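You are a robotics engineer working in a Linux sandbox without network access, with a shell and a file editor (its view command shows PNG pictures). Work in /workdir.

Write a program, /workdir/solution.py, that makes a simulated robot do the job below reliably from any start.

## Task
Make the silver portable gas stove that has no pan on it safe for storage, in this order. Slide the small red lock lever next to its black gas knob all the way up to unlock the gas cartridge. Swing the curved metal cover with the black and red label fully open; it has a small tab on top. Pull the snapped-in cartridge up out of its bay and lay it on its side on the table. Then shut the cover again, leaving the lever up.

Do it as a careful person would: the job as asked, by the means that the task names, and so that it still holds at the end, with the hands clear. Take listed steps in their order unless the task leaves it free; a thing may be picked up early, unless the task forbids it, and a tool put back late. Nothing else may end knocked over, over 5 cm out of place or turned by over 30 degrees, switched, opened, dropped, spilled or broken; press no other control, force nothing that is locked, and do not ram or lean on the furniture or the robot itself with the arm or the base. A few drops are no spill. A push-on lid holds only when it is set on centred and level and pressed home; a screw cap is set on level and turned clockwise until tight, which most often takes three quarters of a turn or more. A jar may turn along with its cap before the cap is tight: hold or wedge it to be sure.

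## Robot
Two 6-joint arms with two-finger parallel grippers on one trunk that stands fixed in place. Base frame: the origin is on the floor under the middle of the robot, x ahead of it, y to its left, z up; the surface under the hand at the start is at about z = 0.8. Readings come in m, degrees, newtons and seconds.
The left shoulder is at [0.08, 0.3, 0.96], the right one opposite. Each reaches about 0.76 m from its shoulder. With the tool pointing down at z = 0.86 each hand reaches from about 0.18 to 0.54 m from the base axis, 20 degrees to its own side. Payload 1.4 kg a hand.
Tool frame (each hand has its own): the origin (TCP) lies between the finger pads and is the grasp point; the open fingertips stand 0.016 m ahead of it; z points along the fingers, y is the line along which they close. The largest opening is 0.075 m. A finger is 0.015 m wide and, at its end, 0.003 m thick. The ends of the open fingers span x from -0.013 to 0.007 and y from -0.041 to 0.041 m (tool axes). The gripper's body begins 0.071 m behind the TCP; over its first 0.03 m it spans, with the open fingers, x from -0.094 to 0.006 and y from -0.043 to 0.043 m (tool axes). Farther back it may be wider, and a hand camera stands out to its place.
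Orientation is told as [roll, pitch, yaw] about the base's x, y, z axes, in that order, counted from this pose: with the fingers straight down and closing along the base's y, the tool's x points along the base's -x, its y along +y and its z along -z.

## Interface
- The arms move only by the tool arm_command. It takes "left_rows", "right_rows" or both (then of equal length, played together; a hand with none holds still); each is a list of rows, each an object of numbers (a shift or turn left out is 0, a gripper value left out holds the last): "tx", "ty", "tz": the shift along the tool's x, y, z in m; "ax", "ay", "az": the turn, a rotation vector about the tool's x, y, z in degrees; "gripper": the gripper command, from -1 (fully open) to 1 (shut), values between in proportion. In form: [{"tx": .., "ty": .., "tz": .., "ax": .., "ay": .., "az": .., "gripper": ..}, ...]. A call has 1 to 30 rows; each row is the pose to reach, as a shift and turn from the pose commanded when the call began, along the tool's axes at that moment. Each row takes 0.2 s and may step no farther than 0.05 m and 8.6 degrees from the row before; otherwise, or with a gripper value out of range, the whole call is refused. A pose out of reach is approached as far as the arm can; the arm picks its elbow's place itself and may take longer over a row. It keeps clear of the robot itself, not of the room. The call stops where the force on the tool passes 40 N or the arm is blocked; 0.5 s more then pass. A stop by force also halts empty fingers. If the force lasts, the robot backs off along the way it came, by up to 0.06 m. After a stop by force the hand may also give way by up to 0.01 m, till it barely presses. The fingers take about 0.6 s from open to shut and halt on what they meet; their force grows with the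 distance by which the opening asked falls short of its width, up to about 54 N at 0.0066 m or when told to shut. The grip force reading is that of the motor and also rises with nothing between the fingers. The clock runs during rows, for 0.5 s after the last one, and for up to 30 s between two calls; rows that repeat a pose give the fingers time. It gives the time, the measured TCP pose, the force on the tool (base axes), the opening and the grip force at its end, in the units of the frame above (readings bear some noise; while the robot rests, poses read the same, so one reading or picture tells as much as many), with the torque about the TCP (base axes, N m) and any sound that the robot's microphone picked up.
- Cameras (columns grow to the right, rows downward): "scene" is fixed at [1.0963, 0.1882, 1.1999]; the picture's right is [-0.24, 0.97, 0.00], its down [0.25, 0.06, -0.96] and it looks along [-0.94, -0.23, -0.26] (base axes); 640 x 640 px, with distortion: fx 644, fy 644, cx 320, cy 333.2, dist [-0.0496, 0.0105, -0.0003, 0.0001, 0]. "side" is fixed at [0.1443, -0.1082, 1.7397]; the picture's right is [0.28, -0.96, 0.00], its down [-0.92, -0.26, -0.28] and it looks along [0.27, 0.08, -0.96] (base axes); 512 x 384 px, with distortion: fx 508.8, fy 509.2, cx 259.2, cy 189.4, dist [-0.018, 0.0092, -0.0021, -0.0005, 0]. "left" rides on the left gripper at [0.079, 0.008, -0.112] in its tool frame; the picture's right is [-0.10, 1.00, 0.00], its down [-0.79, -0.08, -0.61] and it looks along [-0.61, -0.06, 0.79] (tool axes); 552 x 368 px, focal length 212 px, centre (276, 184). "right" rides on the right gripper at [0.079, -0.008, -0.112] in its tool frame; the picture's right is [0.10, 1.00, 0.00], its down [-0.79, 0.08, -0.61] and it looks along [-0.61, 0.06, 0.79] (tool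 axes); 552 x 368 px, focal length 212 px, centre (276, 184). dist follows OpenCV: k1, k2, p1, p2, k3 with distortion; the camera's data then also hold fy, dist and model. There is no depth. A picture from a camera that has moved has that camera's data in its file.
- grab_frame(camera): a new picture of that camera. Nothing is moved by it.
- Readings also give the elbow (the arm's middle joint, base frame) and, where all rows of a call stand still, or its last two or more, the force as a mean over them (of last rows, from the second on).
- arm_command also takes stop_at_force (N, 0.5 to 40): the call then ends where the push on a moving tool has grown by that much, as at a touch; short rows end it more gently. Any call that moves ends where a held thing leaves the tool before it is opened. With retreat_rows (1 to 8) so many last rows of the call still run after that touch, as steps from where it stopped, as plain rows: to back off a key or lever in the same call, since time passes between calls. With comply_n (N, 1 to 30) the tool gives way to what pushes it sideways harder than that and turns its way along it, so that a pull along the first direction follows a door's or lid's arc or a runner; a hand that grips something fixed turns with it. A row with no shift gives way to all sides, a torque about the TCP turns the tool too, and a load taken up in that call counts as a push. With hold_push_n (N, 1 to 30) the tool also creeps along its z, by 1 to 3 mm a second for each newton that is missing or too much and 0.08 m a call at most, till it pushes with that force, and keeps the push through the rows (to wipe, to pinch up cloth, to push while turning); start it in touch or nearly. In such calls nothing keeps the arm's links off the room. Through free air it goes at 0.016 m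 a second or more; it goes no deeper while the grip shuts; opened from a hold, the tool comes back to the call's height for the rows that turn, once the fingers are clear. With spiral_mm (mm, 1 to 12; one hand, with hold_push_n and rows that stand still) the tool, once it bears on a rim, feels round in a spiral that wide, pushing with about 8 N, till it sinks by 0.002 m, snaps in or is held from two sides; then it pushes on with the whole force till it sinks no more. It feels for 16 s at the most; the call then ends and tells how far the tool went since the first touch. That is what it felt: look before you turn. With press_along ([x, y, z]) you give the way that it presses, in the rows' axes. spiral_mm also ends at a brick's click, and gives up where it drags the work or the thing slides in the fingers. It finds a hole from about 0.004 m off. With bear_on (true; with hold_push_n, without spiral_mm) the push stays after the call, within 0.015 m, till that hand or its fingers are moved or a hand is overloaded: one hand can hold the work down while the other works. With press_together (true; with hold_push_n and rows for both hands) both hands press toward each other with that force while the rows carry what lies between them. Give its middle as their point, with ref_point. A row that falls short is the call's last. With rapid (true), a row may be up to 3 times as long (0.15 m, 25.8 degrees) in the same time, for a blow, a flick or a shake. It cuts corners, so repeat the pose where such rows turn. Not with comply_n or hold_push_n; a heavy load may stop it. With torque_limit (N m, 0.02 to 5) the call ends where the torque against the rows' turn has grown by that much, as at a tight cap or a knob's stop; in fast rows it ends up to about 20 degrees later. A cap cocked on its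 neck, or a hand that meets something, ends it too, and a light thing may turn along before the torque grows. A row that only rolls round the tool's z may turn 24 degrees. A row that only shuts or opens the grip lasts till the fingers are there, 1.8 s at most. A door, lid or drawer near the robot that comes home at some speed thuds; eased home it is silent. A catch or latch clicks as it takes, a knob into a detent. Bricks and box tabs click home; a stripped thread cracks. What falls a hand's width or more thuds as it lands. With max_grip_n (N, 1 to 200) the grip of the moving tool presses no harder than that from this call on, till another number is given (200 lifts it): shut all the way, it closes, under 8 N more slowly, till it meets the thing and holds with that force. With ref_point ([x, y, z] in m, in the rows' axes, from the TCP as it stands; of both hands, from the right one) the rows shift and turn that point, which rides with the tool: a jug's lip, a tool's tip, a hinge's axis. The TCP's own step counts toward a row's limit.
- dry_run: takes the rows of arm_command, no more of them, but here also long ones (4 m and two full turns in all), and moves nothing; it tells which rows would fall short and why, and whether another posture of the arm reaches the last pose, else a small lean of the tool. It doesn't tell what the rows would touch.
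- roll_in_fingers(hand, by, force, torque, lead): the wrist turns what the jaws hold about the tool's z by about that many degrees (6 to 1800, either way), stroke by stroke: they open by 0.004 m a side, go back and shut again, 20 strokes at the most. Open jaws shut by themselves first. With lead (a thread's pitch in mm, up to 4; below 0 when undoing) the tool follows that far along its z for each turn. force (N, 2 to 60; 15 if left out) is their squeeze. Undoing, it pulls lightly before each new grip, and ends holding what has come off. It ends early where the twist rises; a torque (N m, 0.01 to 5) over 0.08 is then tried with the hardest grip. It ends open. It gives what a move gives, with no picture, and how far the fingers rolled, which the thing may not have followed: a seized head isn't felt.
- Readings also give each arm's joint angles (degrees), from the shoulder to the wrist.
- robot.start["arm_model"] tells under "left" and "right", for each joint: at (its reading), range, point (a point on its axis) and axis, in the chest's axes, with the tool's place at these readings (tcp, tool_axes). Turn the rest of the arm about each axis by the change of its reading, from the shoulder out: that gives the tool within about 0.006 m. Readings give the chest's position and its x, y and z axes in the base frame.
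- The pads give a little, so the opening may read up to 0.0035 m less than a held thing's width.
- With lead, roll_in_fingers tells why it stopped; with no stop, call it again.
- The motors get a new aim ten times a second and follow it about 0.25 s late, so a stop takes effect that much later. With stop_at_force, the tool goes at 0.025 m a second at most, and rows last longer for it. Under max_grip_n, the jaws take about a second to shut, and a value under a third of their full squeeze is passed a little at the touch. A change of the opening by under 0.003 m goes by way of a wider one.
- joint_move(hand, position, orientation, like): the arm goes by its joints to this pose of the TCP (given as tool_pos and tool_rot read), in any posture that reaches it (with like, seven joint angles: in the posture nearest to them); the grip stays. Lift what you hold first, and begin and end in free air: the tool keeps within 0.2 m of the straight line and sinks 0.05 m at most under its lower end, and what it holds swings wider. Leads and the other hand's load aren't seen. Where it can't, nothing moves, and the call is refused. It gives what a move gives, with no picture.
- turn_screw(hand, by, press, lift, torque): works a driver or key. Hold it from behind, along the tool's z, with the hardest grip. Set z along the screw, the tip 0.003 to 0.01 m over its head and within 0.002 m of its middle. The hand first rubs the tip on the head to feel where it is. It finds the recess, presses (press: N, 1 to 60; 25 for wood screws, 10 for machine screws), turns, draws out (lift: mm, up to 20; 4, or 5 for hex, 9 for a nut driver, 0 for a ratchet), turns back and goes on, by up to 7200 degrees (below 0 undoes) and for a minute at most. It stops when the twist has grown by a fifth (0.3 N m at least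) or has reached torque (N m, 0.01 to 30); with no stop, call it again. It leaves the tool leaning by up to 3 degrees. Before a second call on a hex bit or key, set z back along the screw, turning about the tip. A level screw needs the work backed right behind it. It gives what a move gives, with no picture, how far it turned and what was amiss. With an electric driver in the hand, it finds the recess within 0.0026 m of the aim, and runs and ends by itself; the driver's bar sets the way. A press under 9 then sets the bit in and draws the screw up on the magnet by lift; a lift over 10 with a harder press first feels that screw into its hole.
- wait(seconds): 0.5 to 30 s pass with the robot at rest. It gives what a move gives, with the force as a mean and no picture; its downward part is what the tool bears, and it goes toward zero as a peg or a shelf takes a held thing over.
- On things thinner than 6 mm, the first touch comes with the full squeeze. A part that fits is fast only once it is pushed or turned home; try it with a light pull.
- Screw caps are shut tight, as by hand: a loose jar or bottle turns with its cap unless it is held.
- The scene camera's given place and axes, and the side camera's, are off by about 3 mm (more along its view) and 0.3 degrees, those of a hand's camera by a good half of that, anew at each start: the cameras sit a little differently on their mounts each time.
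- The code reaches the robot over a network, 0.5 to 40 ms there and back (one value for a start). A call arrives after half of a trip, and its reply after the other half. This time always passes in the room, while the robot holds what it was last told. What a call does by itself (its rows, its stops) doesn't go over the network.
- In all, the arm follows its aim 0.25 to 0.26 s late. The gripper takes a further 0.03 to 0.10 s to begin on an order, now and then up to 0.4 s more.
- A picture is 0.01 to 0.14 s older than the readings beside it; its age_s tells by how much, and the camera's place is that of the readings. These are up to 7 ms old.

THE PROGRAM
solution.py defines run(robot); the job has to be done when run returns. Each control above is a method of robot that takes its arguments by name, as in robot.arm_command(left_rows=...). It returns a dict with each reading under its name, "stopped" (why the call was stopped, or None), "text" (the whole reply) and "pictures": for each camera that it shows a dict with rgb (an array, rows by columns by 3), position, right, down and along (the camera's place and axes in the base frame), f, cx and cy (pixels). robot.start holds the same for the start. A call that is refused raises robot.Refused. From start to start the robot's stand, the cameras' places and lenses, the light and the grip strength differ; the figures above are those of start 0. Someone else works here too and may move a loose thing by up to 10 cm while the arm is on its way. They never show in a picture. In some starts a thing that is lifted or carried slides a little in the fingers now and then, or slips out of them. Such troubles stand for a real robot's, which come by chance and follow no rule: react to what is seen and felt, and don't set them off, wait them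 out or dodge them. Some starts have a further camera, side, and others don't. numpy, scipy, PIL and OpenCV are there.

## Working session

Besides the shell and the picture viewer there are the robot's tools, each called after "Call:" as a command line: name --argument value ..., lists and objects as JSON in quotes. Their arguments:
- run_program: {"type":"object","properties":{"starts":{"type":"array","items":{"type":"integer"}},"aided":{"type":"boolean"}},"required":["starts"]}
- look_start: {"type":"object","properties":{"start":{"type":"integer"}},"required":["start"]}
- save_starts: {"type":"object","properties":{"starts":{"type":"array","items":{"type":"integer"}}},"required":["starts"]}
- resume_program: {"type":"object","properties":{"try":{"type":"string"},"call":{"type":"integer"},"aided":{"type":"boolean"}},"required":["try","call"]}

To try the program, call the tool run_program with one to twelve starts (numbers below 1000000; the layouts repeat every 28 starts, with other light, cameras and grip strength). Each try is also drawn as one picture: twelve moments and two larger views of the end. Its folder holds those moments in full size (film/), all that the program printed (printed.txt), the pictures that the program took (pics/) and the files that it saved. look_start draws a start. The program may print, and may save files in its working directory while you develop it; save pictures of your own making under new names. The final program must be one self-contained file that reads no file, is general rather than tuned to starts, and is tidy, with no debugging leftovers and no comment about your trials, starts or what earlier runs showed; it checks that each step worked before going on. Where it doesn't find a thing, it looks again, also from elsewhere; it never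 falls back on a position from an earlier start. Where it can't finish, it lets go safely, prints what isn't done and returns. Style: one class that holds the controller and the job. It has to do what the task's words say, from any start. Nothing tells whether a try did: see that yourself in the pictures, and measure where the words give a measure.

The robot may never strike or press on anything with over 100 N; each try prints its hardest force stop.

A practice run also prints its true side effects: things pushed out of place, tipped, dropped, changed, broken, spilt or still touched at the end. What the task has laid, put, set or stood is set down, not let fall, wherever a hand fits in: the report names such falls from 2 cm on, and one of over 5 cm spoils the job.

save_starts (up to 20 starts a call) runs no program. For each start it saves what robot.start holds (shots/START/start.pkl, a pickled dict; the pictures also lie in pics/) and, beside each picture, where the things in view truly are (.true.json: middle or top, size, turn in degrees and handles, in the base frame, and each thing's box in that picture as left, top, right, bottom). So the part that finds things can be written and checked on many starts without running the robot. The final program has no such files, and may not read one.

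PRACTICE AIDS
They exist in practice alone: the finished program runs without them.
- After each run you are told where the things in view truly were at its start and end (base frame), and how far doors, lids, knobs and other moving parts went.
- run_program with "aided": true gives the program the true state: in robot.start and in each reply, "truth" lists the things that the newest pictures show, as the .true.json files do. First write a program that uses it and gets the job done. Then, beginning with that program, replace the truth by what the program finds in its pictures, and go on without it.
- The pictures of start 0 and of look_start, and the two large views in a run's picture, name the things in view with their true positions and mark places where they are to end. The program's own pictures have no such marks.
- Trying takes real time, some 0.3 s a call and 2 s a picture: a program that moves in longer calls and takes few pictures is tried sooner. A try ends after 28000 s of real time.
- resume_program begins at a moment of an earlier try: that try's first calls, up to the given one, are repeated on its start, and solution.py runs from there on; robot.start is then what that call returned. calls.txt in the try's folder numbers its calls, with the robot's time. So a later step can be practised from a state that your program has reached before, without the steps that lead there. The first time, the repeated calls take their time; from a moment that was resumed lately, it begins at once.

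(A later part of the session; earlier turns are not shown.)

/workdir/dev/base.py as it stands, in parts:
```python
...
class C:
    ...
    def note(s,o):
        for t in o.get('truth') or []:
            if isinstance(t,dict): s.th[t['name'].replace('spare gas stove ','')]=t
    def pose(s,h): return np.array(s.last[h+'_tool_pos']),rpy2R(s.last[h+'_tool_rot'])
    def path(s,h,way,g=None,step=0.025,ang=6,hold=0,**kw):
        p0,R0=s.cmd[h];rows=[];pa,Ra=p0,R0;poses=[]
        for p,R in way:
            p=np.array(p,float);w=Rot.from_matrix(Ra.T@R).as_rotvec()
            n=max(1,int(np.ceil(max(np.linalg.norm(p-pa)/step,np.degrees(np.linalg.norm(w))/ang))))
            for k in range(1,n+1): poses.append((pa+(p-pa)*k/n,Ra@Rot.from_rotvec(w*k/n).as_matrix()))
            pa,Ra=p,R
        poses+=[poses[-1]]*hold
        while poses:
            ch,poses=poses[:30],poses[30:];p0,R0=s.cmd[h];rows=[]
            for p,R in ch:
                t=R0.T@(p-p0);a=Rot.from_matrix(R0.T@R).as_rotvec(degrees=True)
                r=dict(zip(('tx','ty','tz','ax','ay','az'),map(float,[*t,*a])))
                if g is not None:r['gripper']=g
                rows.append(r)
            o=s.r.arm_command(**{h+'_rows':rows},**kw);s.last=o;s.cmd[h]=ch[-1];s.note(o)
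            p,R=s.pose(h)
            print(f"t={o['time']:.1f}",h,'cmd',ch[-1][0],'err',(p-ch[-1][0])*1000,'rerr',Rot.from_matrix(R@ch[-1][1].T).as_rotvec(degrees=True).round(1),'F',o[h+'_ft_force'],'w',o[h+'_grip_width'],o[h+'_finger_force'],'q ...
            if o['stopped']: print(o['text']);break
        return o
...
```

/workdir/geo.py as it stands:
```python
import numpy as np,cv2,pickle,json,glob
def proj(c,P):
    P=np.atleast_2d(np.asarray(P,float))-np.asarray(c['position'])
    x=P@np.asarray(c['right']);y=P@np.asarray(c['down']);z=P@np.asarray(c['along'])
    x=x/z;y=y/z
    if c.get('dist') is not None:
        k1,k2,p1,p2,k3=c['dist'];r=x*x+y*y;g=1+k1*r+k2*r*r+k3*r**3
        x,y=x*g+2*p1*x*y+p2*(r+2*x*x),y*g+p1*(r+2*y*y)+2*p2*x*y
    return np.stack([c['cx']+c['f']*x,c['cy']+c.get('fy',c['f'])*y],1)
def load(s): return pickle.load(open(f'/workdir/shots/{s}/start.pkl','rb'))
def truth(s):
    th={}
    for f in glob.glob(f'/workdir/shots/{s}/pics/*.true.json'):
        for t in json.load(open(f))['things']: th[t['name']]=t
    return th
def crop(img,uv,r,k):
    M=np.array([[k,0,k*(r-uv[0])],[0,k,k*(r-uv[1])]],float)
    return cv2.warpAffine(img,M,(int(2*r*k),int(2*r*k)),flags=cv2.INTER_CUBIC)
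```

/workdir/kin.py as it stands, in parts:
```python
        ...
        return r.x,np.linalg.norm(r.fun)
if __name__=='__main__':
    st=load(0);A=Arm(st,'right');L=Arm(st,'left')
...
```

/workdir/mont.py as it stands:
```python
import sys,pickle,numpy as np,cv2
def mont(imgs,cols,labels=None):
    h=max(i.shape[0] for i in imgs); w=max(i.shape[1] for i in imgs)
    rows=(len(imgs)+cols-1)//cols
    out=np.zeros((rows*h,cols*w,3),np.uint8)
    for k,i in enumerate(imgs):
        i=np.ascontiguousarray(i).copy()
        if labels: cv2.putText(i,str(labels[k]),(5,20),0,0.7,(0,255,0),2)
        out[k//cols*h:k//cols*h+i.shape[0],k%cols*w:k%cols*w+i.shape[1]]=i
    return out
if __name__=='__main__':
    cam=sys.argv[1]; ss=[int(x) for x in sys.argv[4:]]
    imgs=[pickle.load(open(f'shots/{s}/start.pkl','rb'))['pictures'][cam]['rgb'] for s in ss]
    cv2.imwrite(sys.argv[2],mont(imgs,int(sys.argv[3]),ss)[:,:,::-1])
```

```bash
cd /workdir; cat > vlog.py <<'E'
import sys,pickle,cv2,numpy as np
from mont import mont
L=pickle.load(open(sys.argv[1]+'/log.pkl','rb'))
idx=[int(x) for x in sys.argv[3:]] or range(len(L))
im=[(255*(L[i]['rgb']/255.)**0.8).astype(np.uint8) for i in idx]
cv2.imwrite('view/log.png',mont(im,int(sys.argv[2]),[f"{i} {L[i].get('tag','')}" for i in idx])[:,:,::-1])
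E
python3 vlog.py runs/003_start0 3 0 1 2 3 4 5 6 7 8 9 10 12
```

```text
Traceback (most recent call last):
  File "/workdir/vlog.py", line 5, in <module>
    im=[(255*(L[i]['rgb']/255.)**0.8).astype(np.uint8) for i in idx]
              ~^^^
IndexError: list index out of range
```

View /workdir/view/log.png

```text
The path /workdir/view/log.png does not exist. Please provide a valid path.
```

```bash
cd /workdir; python3 vlog.py runs/003_start0 3 0 1 2 3 4 5 6 7 8 9 10
```

```text
(no output)
```

View /workdir/view/log.png

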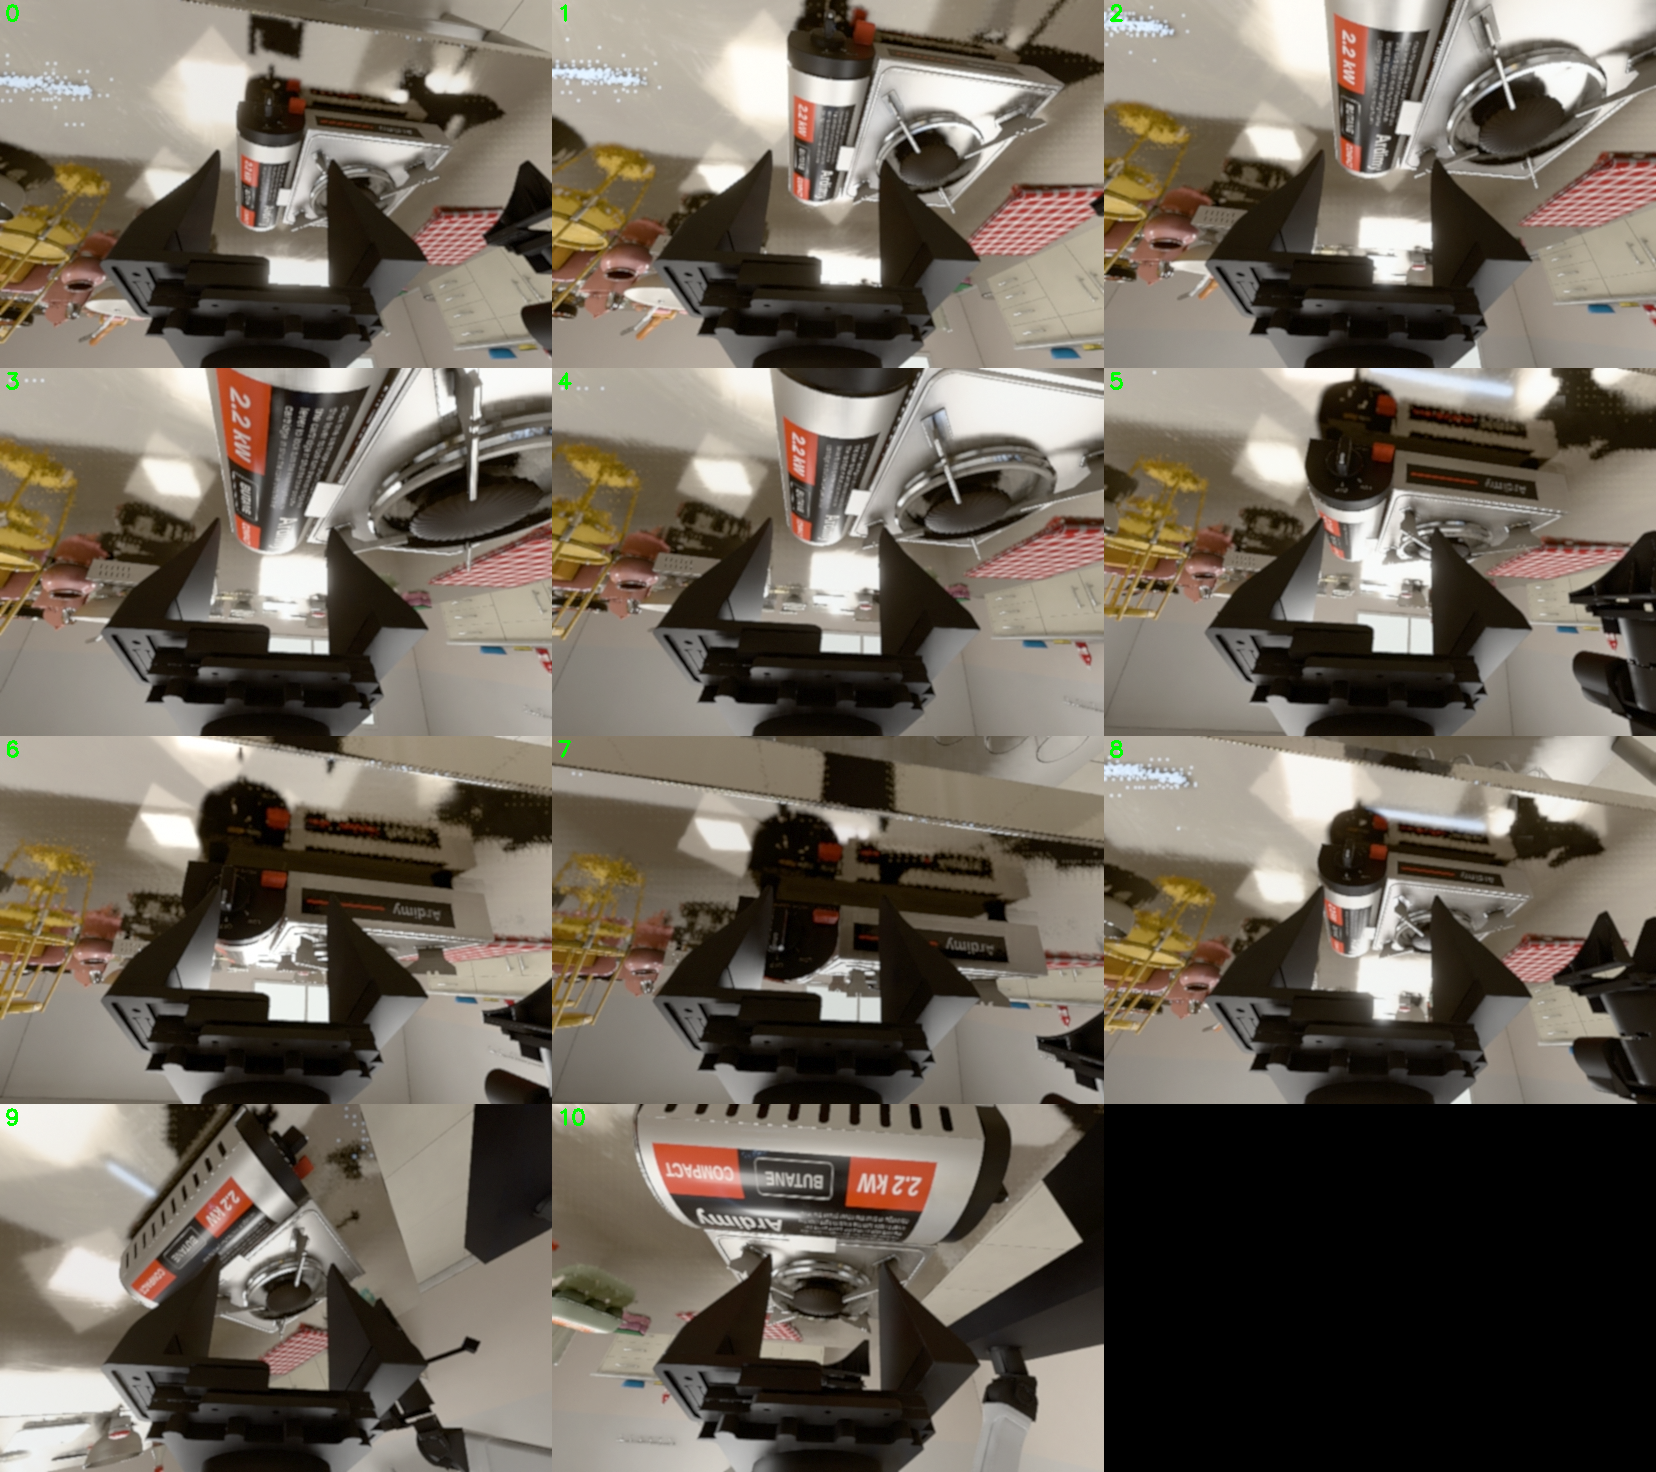

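```bash
cd /workdir; cat > rect.py <<'E'
from geo import *
def rect(c,O,U,V,ur,vr,res):
    u=np.arange(ur[0],ur[1],res);v=np.arange(vr[0],vr[1],res)
    uu,vv=np.meshgrid(u,v)
    P=np.asarray(O)+uu[...,None]*np.asarray(U)+vv[...,None]*np.asarray(V)
    q=proj(c,P.reshape(-1,3)).reshape(*uu.shape,2).astype(np.float32)
    return cv2.remap(c['rgb'],q[...,0],q[...,1],cv2.INTER_CUBIC)
def grid(im,ur,vr,res,step=0.02,su=1,sv=1):
    im=np.ascontiguousarray(im).copy()
    for u in np.arange(np.ceil(ur[0]/step)*step,ur[1],step):
        x=int(round((u-ur[0])/res));im[::6,min(x,im.shape[1]-1)]=(0,255,0);cv2.putText(im,f'{su*u*1000:.0f}',(x+2,12),0,0.4,(0,255,255),1)
    for v in np.arange(np.ceil(vr[0]/step)*step,vr[1],step):
        y=int(round((v-vr[0])/res));im[min(y,im.shape[0]-1),::6]=(0,255,0);cv2.putText(im,f'{sv*v*1000:.0f}',(2,y-2),0,0.4,(0,255,255),1)
    return im
def S(s):
    c=np.array(truth(s)['spare gas stove']['centre']);c[2]=0.8;return c
if __name__=='__main__':
    ur=(-0.17,0.17);vr=(-0.13,0.16);res=0.00025
    ims=[]
    for s in range(40):
        c=load(s)['pictures']['side']
        d=S(s)-c['position']
        if np.hypot(d[0],d[1])>0.45: continue
        ims.append(rect(c,S(s)+[0,0,0.08],[0,-1,0],[-1,0,0],ur,vr,res).astype(np.float32))
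    ref=np.mean(ims,0)
    for it in range(2):
        al=[]
        for im in ims:
            a=cv2.cvtColor(ref,cv2.COLOR_RGB2GRAY)[150:950,850:1300];b=cv2.cvtColor(im,cv2.COLOR_RGB2GRAY)[120:980,820:1330]
            r=cv2.matchTemplate(b,a,cv2.TM_CCOEFF_NORMED);y,x=np.unravel_index(r.argmax(),r.shape)
            al.append(np.roll(im,(30-y,30-x),(0,1)))
        ref=np.mean(al,0)
    print(len(ims))
    cv2.imwrite('view/top.png',grid(ref.astype(np.uint8),ur,vr,res,su=-1,sv=-1)[:,:,::-1])
E
python3 rect.py
```

```text
39
```

View /workdir/view/top.png

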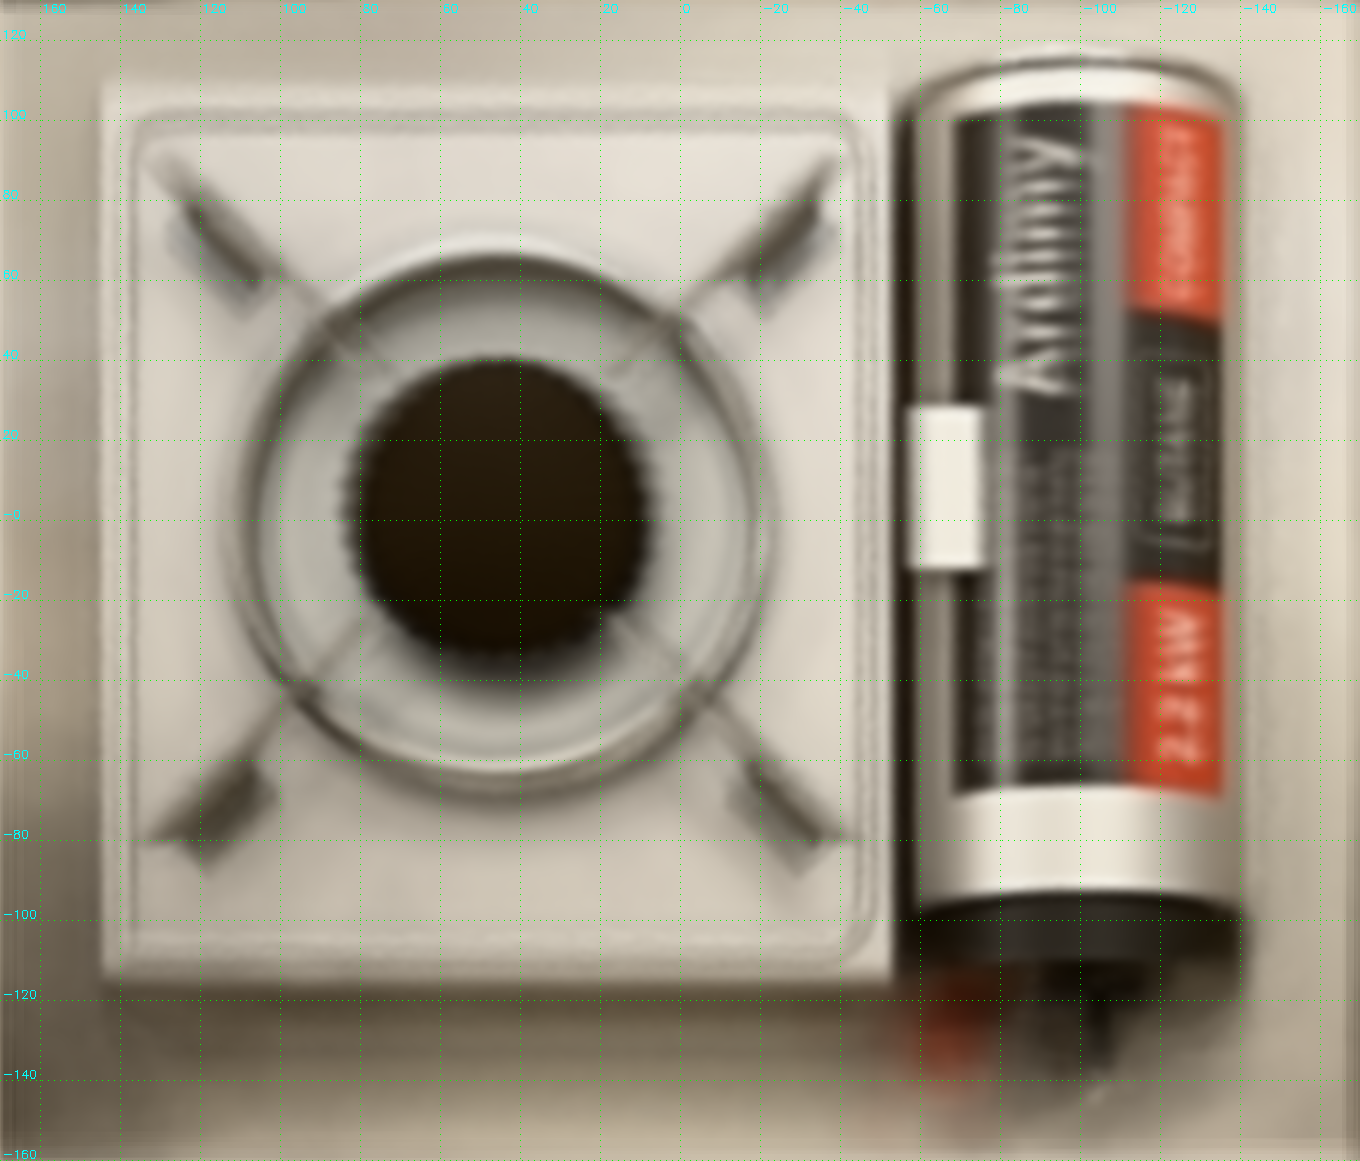

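```bash
cd /workdir; python3 -c "
from rect import *; from mont import mont
res=0.00035;ur=(-0.17,0.17);vr=(-0.115,0.005)
ims=[];lb=[]
def add(s,O,U,su):
    c=load(s)['pictures']['scene']
    i=rect(c,S(s)+O,U,[0,0,-1],ur,vr,res);i=(255*(i/255.)**0.65).astype(np.uint8)
    ims.append(grid(i,ur,vr,res,su=su,sv=-1));lb.append('')
for s in (7,16,39,17): add(s,[-0.113,0,0],[0,-1,0],-1)
for s in (0,26): add(s,[0.113,0,0],[0,1,0],1)
for s in (1,33): add(s,[0,-0.143,0],[1,0,0],1)
cv2.imwrite('view/z.png',mont(ims,2)[:,:,::-1])
"
```

```text
(no output)
```

View /workdir/view/z.png

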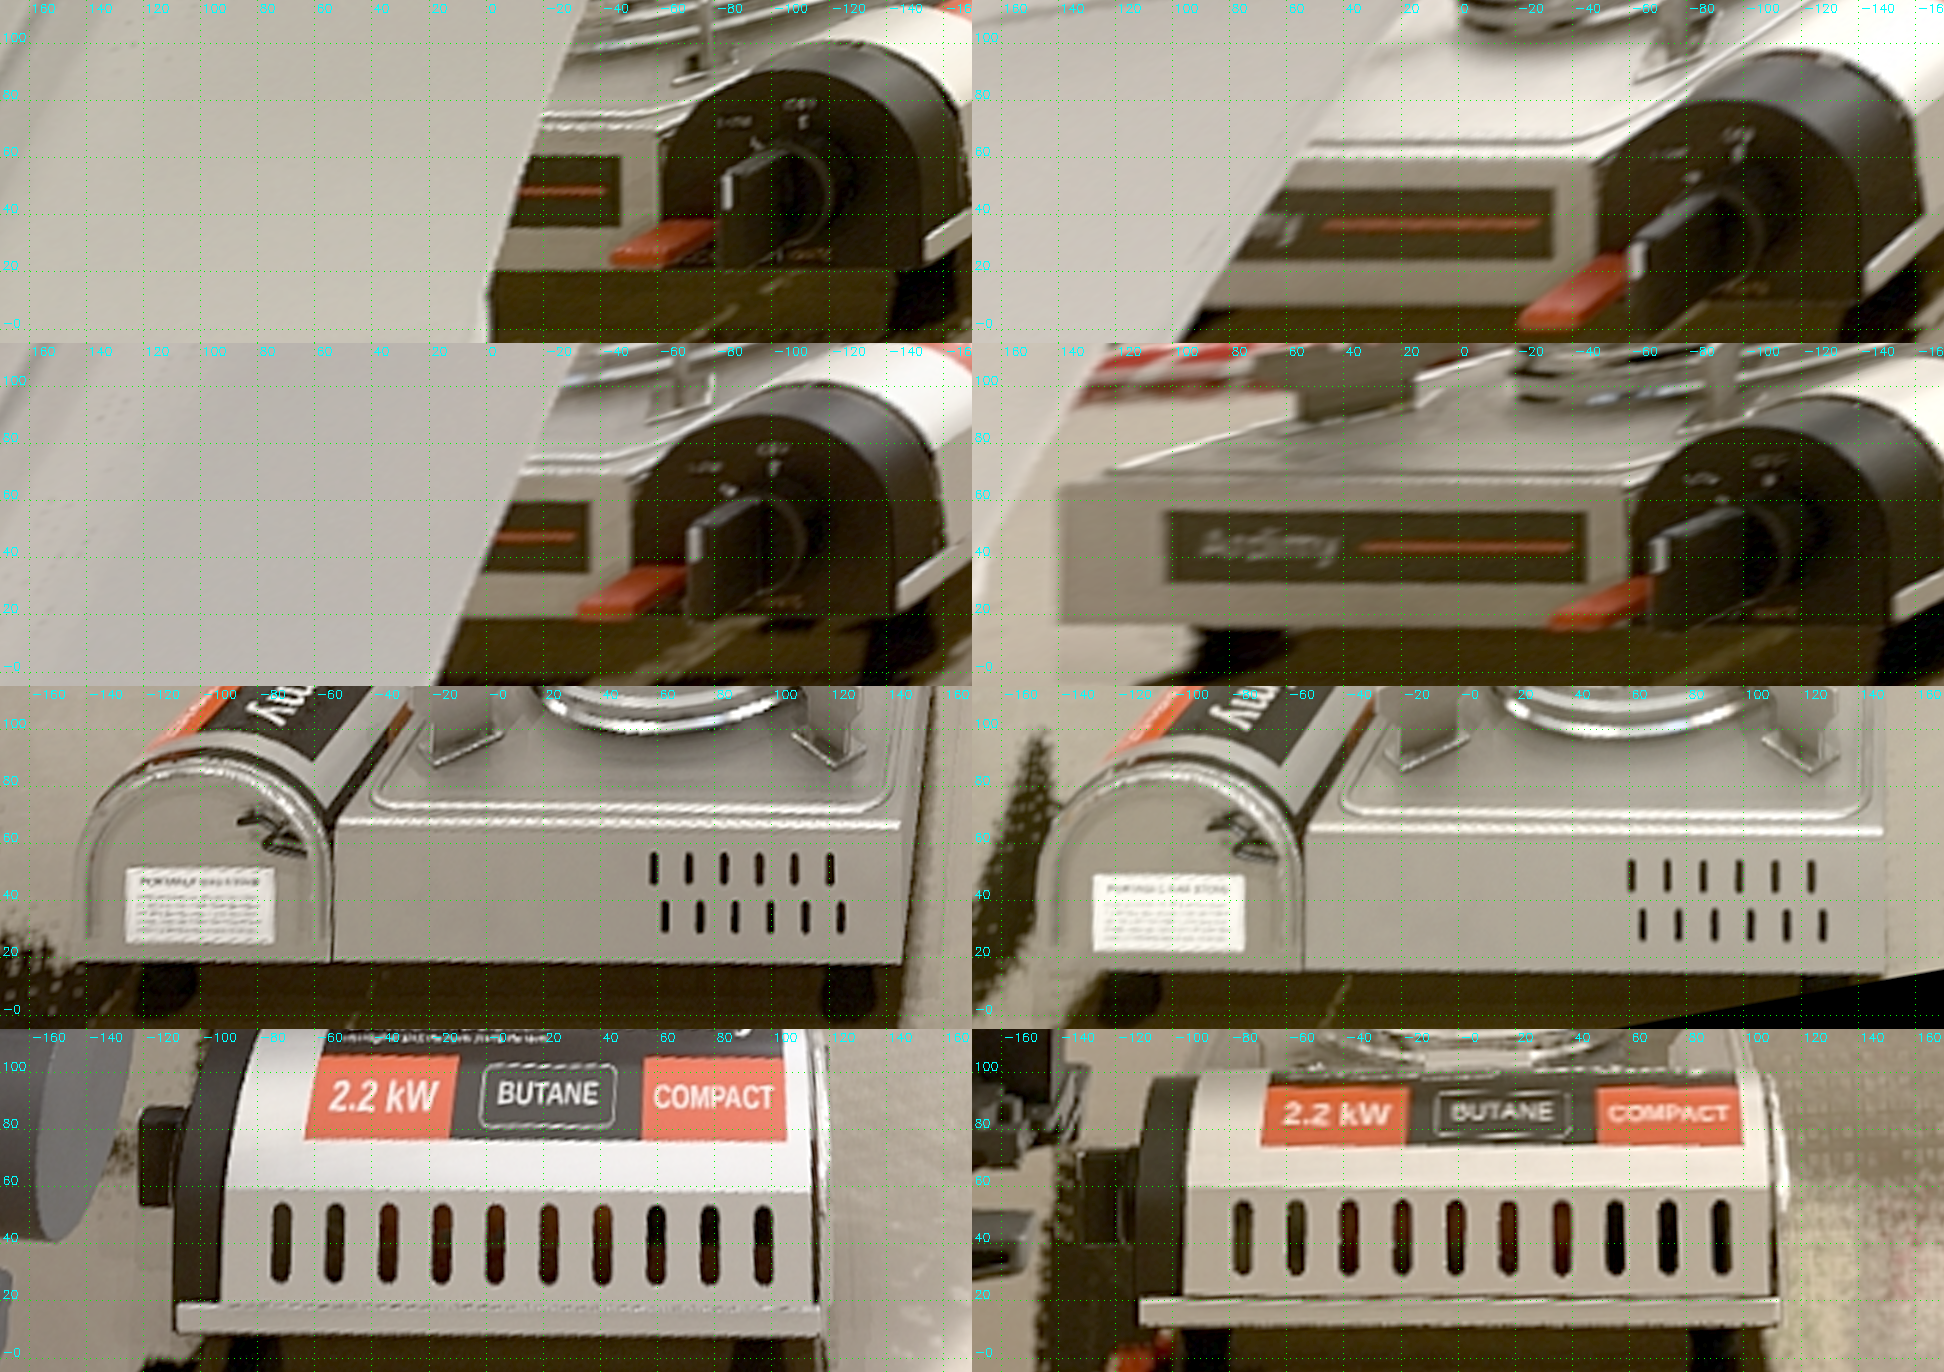

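```bash
cd /workdir; cat > model.py <<'E'
import numpy as np,cv2
from scipy.spatial.transform import Rotation as Rot
from scipy.ndimage import map_coordinates
from geo import proj
P0=dict(xf=-113,sy0=-40,sy1=107,sz0=32,sz1=57,zb=17,by0=-56,by1=144,zt=66,
 yc=-101,zc=45,R=43,xh=-96,lx0=-69,lx1=101,rx0=-18,rx1=50,a0=52,a1=-12,a2=-50,
 tx0=-14.5,tx1=25.5,ty0=-57,ty1=-75,tz=85.5,vx=-135,vy0=-77,vy1=-61,vz1=35,vz0=29,
 bx=0,by=45,br=37,bz=85,slx=-74,sld=18.7,slw=3,sly=-144,slz0=24,slz1=48,xb=113)
def build(m,ds=5.):
    E=[]
    def line(nm,a,b,A,N,ch,trim=2.):
        a=np.array(a,float);b=np.array(b,float);L=np.linalg.norm(b-a);n=cnt.setdefault(len(E),max(2,int(L/ds)))
        t=np.linspace(trim/L,1-trim/L,n)[:,None];o=np.ones((n,1))
        E.append((nm,a+(b-a)*t,o*(b-a)/L,o*np.array(A,float),o*np.array(N,float),ch))
    def cyl(x,a):
        a=np.radians(a);return [x,m['yc']+m['R']*np.sin(a),m['zc']+m['R']*np.cos(a)]
    def arc(nm,x,a,b,sg,ch,R=None):
        n=cnt.setdefault(len(E),max(2,int(abs(np.radians(b-a))*43/ds)));t=np.radians(np.linspace(a,b,n+2)[1:-1]);z=0*t
        N=np.c_[z,np.sin(t),np.cos(t)]
        E.append((nm,np.array([x,m['yc'],m['zc']])+(R or m['R'])*N,np.c_[z,np.cos(t),-np.sin(t)],np.c_[z+sg,z,z],N,ch))
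    def along(nm,x0,x1,a,sg,ch):
        t=np.radians(a);line(nm,cyl(x0,a),cyl(x1,a),[0,sg*np.cos(t),-sg*np.sin(t)],[0,np.sin(t),np.cos(t)],ch)
    F=[-1,0,0];U=[0,0,1];xf=m['xf']
    line('strip',[xf,m['sy0'],m['sz0']],[xf,m['sy1'],m['sz0']],[0,0,-1],F,0)
    line('strip',[xf,m['sy0'],m['sz1']],[xf,m['sy1'],m['sz1']],[0,0,1],F,0)
    line('strip',[xf,m['sy0'],m['sz0']],[xf,m['sy0'],m['sz1']],[0,-1,0],F,0)
    line('strip',[xf,m['sy1'],m['sz0']],[xf,m['sy1'],m['sz1']],[0,1,0],F,0)
    line('face',[xf,-45,m['zb']],[xf,135,m['zb']],[0,0,1],F,0)
    line('face',[xf,m['by0'],38],[xf,m['by0'],64],[0,1,0],F,0)
    line('plate',[xf,-50,m['zt']],[xf,140,m['zt']],[0,0,1],F,0)
    arc('housing',m['xh'],-80,60,1,0)
    arc('label',m['lx0'],m['a1'],m['a0'],-1,0);arc('label',m['lx1'],m['a1'],m['a0'],1,0)
    arc('label',m['lx0'],m['a2'],m['a1'],1,1);arc('label',m['lx1'],m['a2'],m['a1'],-1,1)
    arc('label',m['rx0'],m['a2'],m['a1'],-1,1);arc('label',m['rx1'],m['a2'],m['a1'],1,1)
    for a,b in((m['lx0'],m['rx0']),(m['rx1'],m['lx1'])):
        along('label',a,b,m['a1'],-1,1);along('label',a,b,m['a2'],1,1)
    along('label',m['rx0'],m['rx1'],m['a2'],-1,0)
    along('label',m['lx0'],-20,m['a0'],1,0);along('label',45,m['lx1'],m['a0'],1,0)
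    z=m['tz']
    line('tab',[m['tx0'],m['ty1'],z],[m['tx1'],m['ty1'],z],[0,1,0],U,0)
    line('tab',[m['tx0'],m['ty0'],z],[m['tx1'],m['ty0'],z],[0,-1,0],U,0)
    line('tab',[m['tx0'],m['ty0'],z],[m['tx0'],m['ty1'],z],[1,0,0],U,0)
    line('tab',[m['tx1'],m['ty0'],z],[m['tx1'],m['ty1'],z],[-1,0,0],U,0)
    zm=(m['vz0']+m['vz1'])/2
    line('lever',[m['vx'],m['vy0'],m['vz0']],[m['vx'],m['vy1'],m['vz0']],[0,0,1],F,1)
    line('lever',[xf,m['vy0'],m['vz1']],[xf,m['vy1'],m['vz1']],[-1,0,0],U,1)
    line('leverL',[m['vx'],m['vy0'],m['vz1']],[xf,m['vy0'],m['vz1']],[0,1,0],[0,1,0.3],1)
    line('leverL',[m['vx'],m['vy1'],m['vz0']],[xf,m['vy1'],m['vz0']],[0,-1,1],[0,1,0.1],1)
    line('leverR',[m['vx'],m['vy1'],m['vz1']],[xf,m['vy1'],m['vz1']],[0,-1,0],[0,-1,0.3],1)
    line('leverR',[m['vx'],m['vy0'],m['vz0']],[xf,m['vy0'],m['vz0']],[0,1,1],[0,-1,0.1],1)
    t=np.radians(np.arange(0,360,10.));N=np.c_[np.cos(t),np.sin(t),0*t]
    E.append(('burner',np.array([m['bx'],m['by'],m['bz']])+m['br']*N,np.c_[-np.sin(t),np.cos(t),0*t],N,0*N+[0,0,1],0))
    for k in range(10):
        for sg in(-1,1):
            x=m['slx']+k*m['sld']+sg*m['slw'];line('slot',[x,m['sly'],m['slz0']+6],[x,m['sly'],m['slz1']-6],[sg,0,0],[0,-1,0],0,trim=0)
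        x=m['slx']+k*m['sld']
        line('slot',[x-.3,m['sly'],m['slz0']],[x+.3,m['sly'],m['slz0']],[0,0,-1],[0,-1,0],0,trim=0)
        line('slot',[x-.3,m['sly'],m['slz1']],[x+.3,m['sly'],m['slz1']],[0,0,1],[0,-1,0],0,trim=0)
    return dict(nm=np.concatenate([[e[0]]*len(e[1]) for e in E]),P=np.vstack([e[1] for e in E])/1000,T=np.vstack([e[2] for e in E]),A=np.vstack([e[3] for e in E]),N=np.vstack([e[4] for e in E]),ch=np.concatenate([[e[5]]*len(e[1]) for e in E]),id=np.concatenate([[k]*len(e[1]) for k,e in enumerate(E)]))
cnt={}
def chans(rgb):
    f=cv2.GaussianBlur(rgb.astype(np.float32),(0,0),0.6)
    lum=f[...,1]/100.;red=(f[...,0]-f[...,1])/60.
    return np.stack([lum,red])
def moved(c,v,piv):
    c=dict(c);R=Rot.from_rotvec(v[3:]).as_matrix()
    c['position']=piv+R@(np.asarray(c['position'])-piv)+v[:3]
    for k in('right','down','along'):c[k]=R@np.asarray(c[k])
    return c
def geom(c,M,mask=None):
    q=proj(c,M['P']);t=proj(c,M['P']+1e-4*M['T'])-q;a=proj(c,M['P']+1e-4*M['A'])-q
    n=np.c_[-t[:,1],t[:,0]];n/=np.linalg.norm(n,axis=1)[:,None]+1e-12;n*=np.sign((n*a).sum(1))[:,None]
    v=np.asarray(c['position'])-M['P'];d=np.linalg.norm(v,axis=1);v/=d[:,None]
    H,W=c['rgb'].shape[:2]
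    ok=((v*M['N']).sum(1)>0.2)&(q[:,0]>4)&(q[:,0]<W-5)&(q[:,1]>4)&(q[:,1]<H-5)&(v@np.asarray(c['along'])<-0.2)
    if mask is not None: ok&=~mask[np.clip(q[:,1],0,H-1).astype(int),np.clip(q[:,0],0,W-1).astype(int)]
    return q,n,ok
def match(ch,q,n,cid,rng,th=0.04):
    s=np.arange(-rng-1,rng+1.01,0.5);p=q[:,None]+s[None,:,None]*n[:,None]
    v=map_coordinates(ch,[np.broadcast_to(cid[:,None],p.shape[:2]),p[...,1],p[...,0]],order=1,mode='nearest')
    g=v[:,2:]-v[:,:-2];s=s[1:-1]
    pk=np.zeros_like(g);pk[:,1:-1]=np.where((g[:,1:-1]>=g[:,2:])&(g[:,1:-1]>g[:,:-2]),g[:,1:-1],0)
    k=(np.minimum(pk,0.25)*np.exp(-0.5*(s/(0.8*rng))**2)).argmax(1);i=np.arange(len(q));good=pk[i,k]>th;k=np.clip(k,1,len(s)-2)
    a,b,c=g[i,k-1],g[i,k],g[i,k+1];d=s[k]+0.25*np.clip((a-c)/np.minimum(a-2*b+c,-1e-9),-1,1)
    return q+d[:,None]*n,good,d
def icp(c,ch,M,piv,sig,mask=None,rngs=(8,6,4,3,2,2),v=None):
    v=np.zeros(6) if v is None else v.copy()
    for r in rngs:
        q,n,ok=geom(moved(c,v,piv),M,mask)
        if ok.sum()<10: return v,0,0
        t,g,d=match(ch,q[ok],n[ok],M['ch'][ok],r);P=M['P'][ok][g];t=t[g];nn=n[ok][g]
        for it in range(3):
            f=lambda v:((proj(moved(c,v,piv),P)-t)*nn).sum(1)
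            e=f(v);J=np.stack([(f(v+1e-6*u)-e)/1e-6 for u in np.eye(6)],1);w=1/(1+(e/(0.25*r))**2)/(0.5*r)**2
            v=v-np.linalg.solve(J.T@(w[:,None]*J)+np.diag(1/sig**2),J.T@(w*e)+v/sig**2)
    return v,(np.abs(f(v))<1).sum(),ok.sum()
def coarse(c,ch,M,piv,mask,R=40,K=6):
    q,n,ok=geom(c,M,mask);q,n,cid=q[ok],n[ok],M['ch'][ok]
    b=np.stack([cv2.GaussianBlur(x,(0,0),1.5) for x in ch]);H,W=b.shape[1:]
    s=np.arange(-R,R+1,2);sx,sy=np.meshgrid(s,s)
    def at(p): return b[cid[:,None,None],np.clip(p[:,1,None,None]+sy,0,H-1).astype(int),np.clip(p[:,0,None,None]+sx,0,W-1).astype(int)]
    sc=np.tanh((at(q+2.5*n+.5)-at(q-2.5*n+.5))*3).sum(0).astype(np.float32)
    pk=np.argwhere(sc>=cv2.dilate(sc,np.ones((5,5))));pk=sorted(pk,key=lambda p:-sc[tuple(p)])[:K]
    out=[]
    for y,x in pk:
        w=(-np.asarray(c['down'])*s[x]+np.asarray(c['right'])*s[y])/c['f']
        Rm=Rot.from_rotvec(w).as_matrix();pos=np.asarray(c['position'])
        out.append(np.r_[pos-piv-Rm@(pos-piv),w])
    return out
def draw(c,M,mask=None,k=2):
    im=cv2.resize((255*(c['rgb']/255.)**0.8).astype(np.uint8),None,fx=k,fy=k,interpolation=cv2.INTER_CUBIC);q,n,ok=geom(c,M,mask)
    for p,h in zip(q[ok],M['ch'][ok]): cv2.circle(im,tuple(int(round(x)) for x in (p+.5)*k-.5),1,(0,255,255) if h else (0,255,0),-1)
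    return im
def handmask():
    m=np.zeros((368,552),np.uint8)
    cv2.fillPoly(m,[np.array([(222,144),(222,252),(273,252),(273,282),(326,282),(326,155),(337,157),(365,205),(432,258),(385,368),(160,368),(96,263),(180,182),(210,150)])],1)
    return m>0
E
cat > fit1.py <<'E'
from model import *;from rect import *;from mont import mont
import sys
np.set_printoptions(precision=2,suppress=True,linewidth=200)
M=build(P0);L=pickle.load(open('runs/003_start0/log.pkl','rb'));ims=[];mask=handmask()
for c in L[:11]:
    c=dict(c);o=S(0);c['position']=c['position']-o;piv=np.array(c['read']['right_tool_pos'])-o;ch=chans(c['rgb'])
    sig=np.r_[[0.02]*3,[0.1]*3]
    res=[icp(c,ch,M,piv,sig,mask,v=v,rngs=(10,8,6,4,3,2,2)) for v in coarse(c,ch,M,piv,mask)]
    v,n,N=max(res,key=lambda r:r[1]);print(v[:3]*1000,np.degrees(v[3:]),n,N,[int(r[1]) for r in res])
    ims.append(draw(moved(c,v,piv),M,mask)[:500,250:950])
cv2.imwrite('view/z.png',mont(ims,3,range(99))[:,:,::-1])
E
python3 fit1.py
```

```text
[ 0.67  2.06 -5.41] [ 0.43 -1.09  1.58] 288 325 [288, 155, 126, 128, 129, 109]
[-1.53  5.02 -4.92] [-0.43 -1.6   1.85] 273 338 [273, 71, 61, 53, 61, 41]
[ 0.02  3.79 -5.96] [-0.02 -1.83  1.74] 128 169 [128, 69, 64, 57, 46, 46]
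[ 3.19  0.21 -5.43] [ 0.41 -2.04  1.79] 101 151 [101, 65, 42, 27, 38, 42]
[ 1.19  0.8  -6.24] [ 0.27 -2.45  2.04] 120 177 [120, 84, 61, 58, 35, 54]
[ 1.85 -2.49 -4.34] [ 0.19 -0.99  2.45] 205 273 [205, 145, 124, 124, 124, 54]
[-5.45  1.13 -0.73] [-1.04 -2.4   0.43] 134 144 [134, 103, 101, 109, 81, 82]
[-1.95  0.48 -2.89] [-0.97 -3.64  0.03] 97 120 [97, 57, 30, 28, 16, 25]
[ 0.32  1.08 -4.48] [ 0.25 -0.91  1.96] 232 301 [232, 231, 148, 133, 123, 116]
[-0.67  3.34 -2.19] [ 1.14 -1.61  1.36] 172 246 [172, 81, 62, 45, 52, 75]
[ 0.98  1.82 -1.7 ] [ 0.48 -0.84  1.25] 114 197 [114, 58, 54, 65, 47, 50]
```

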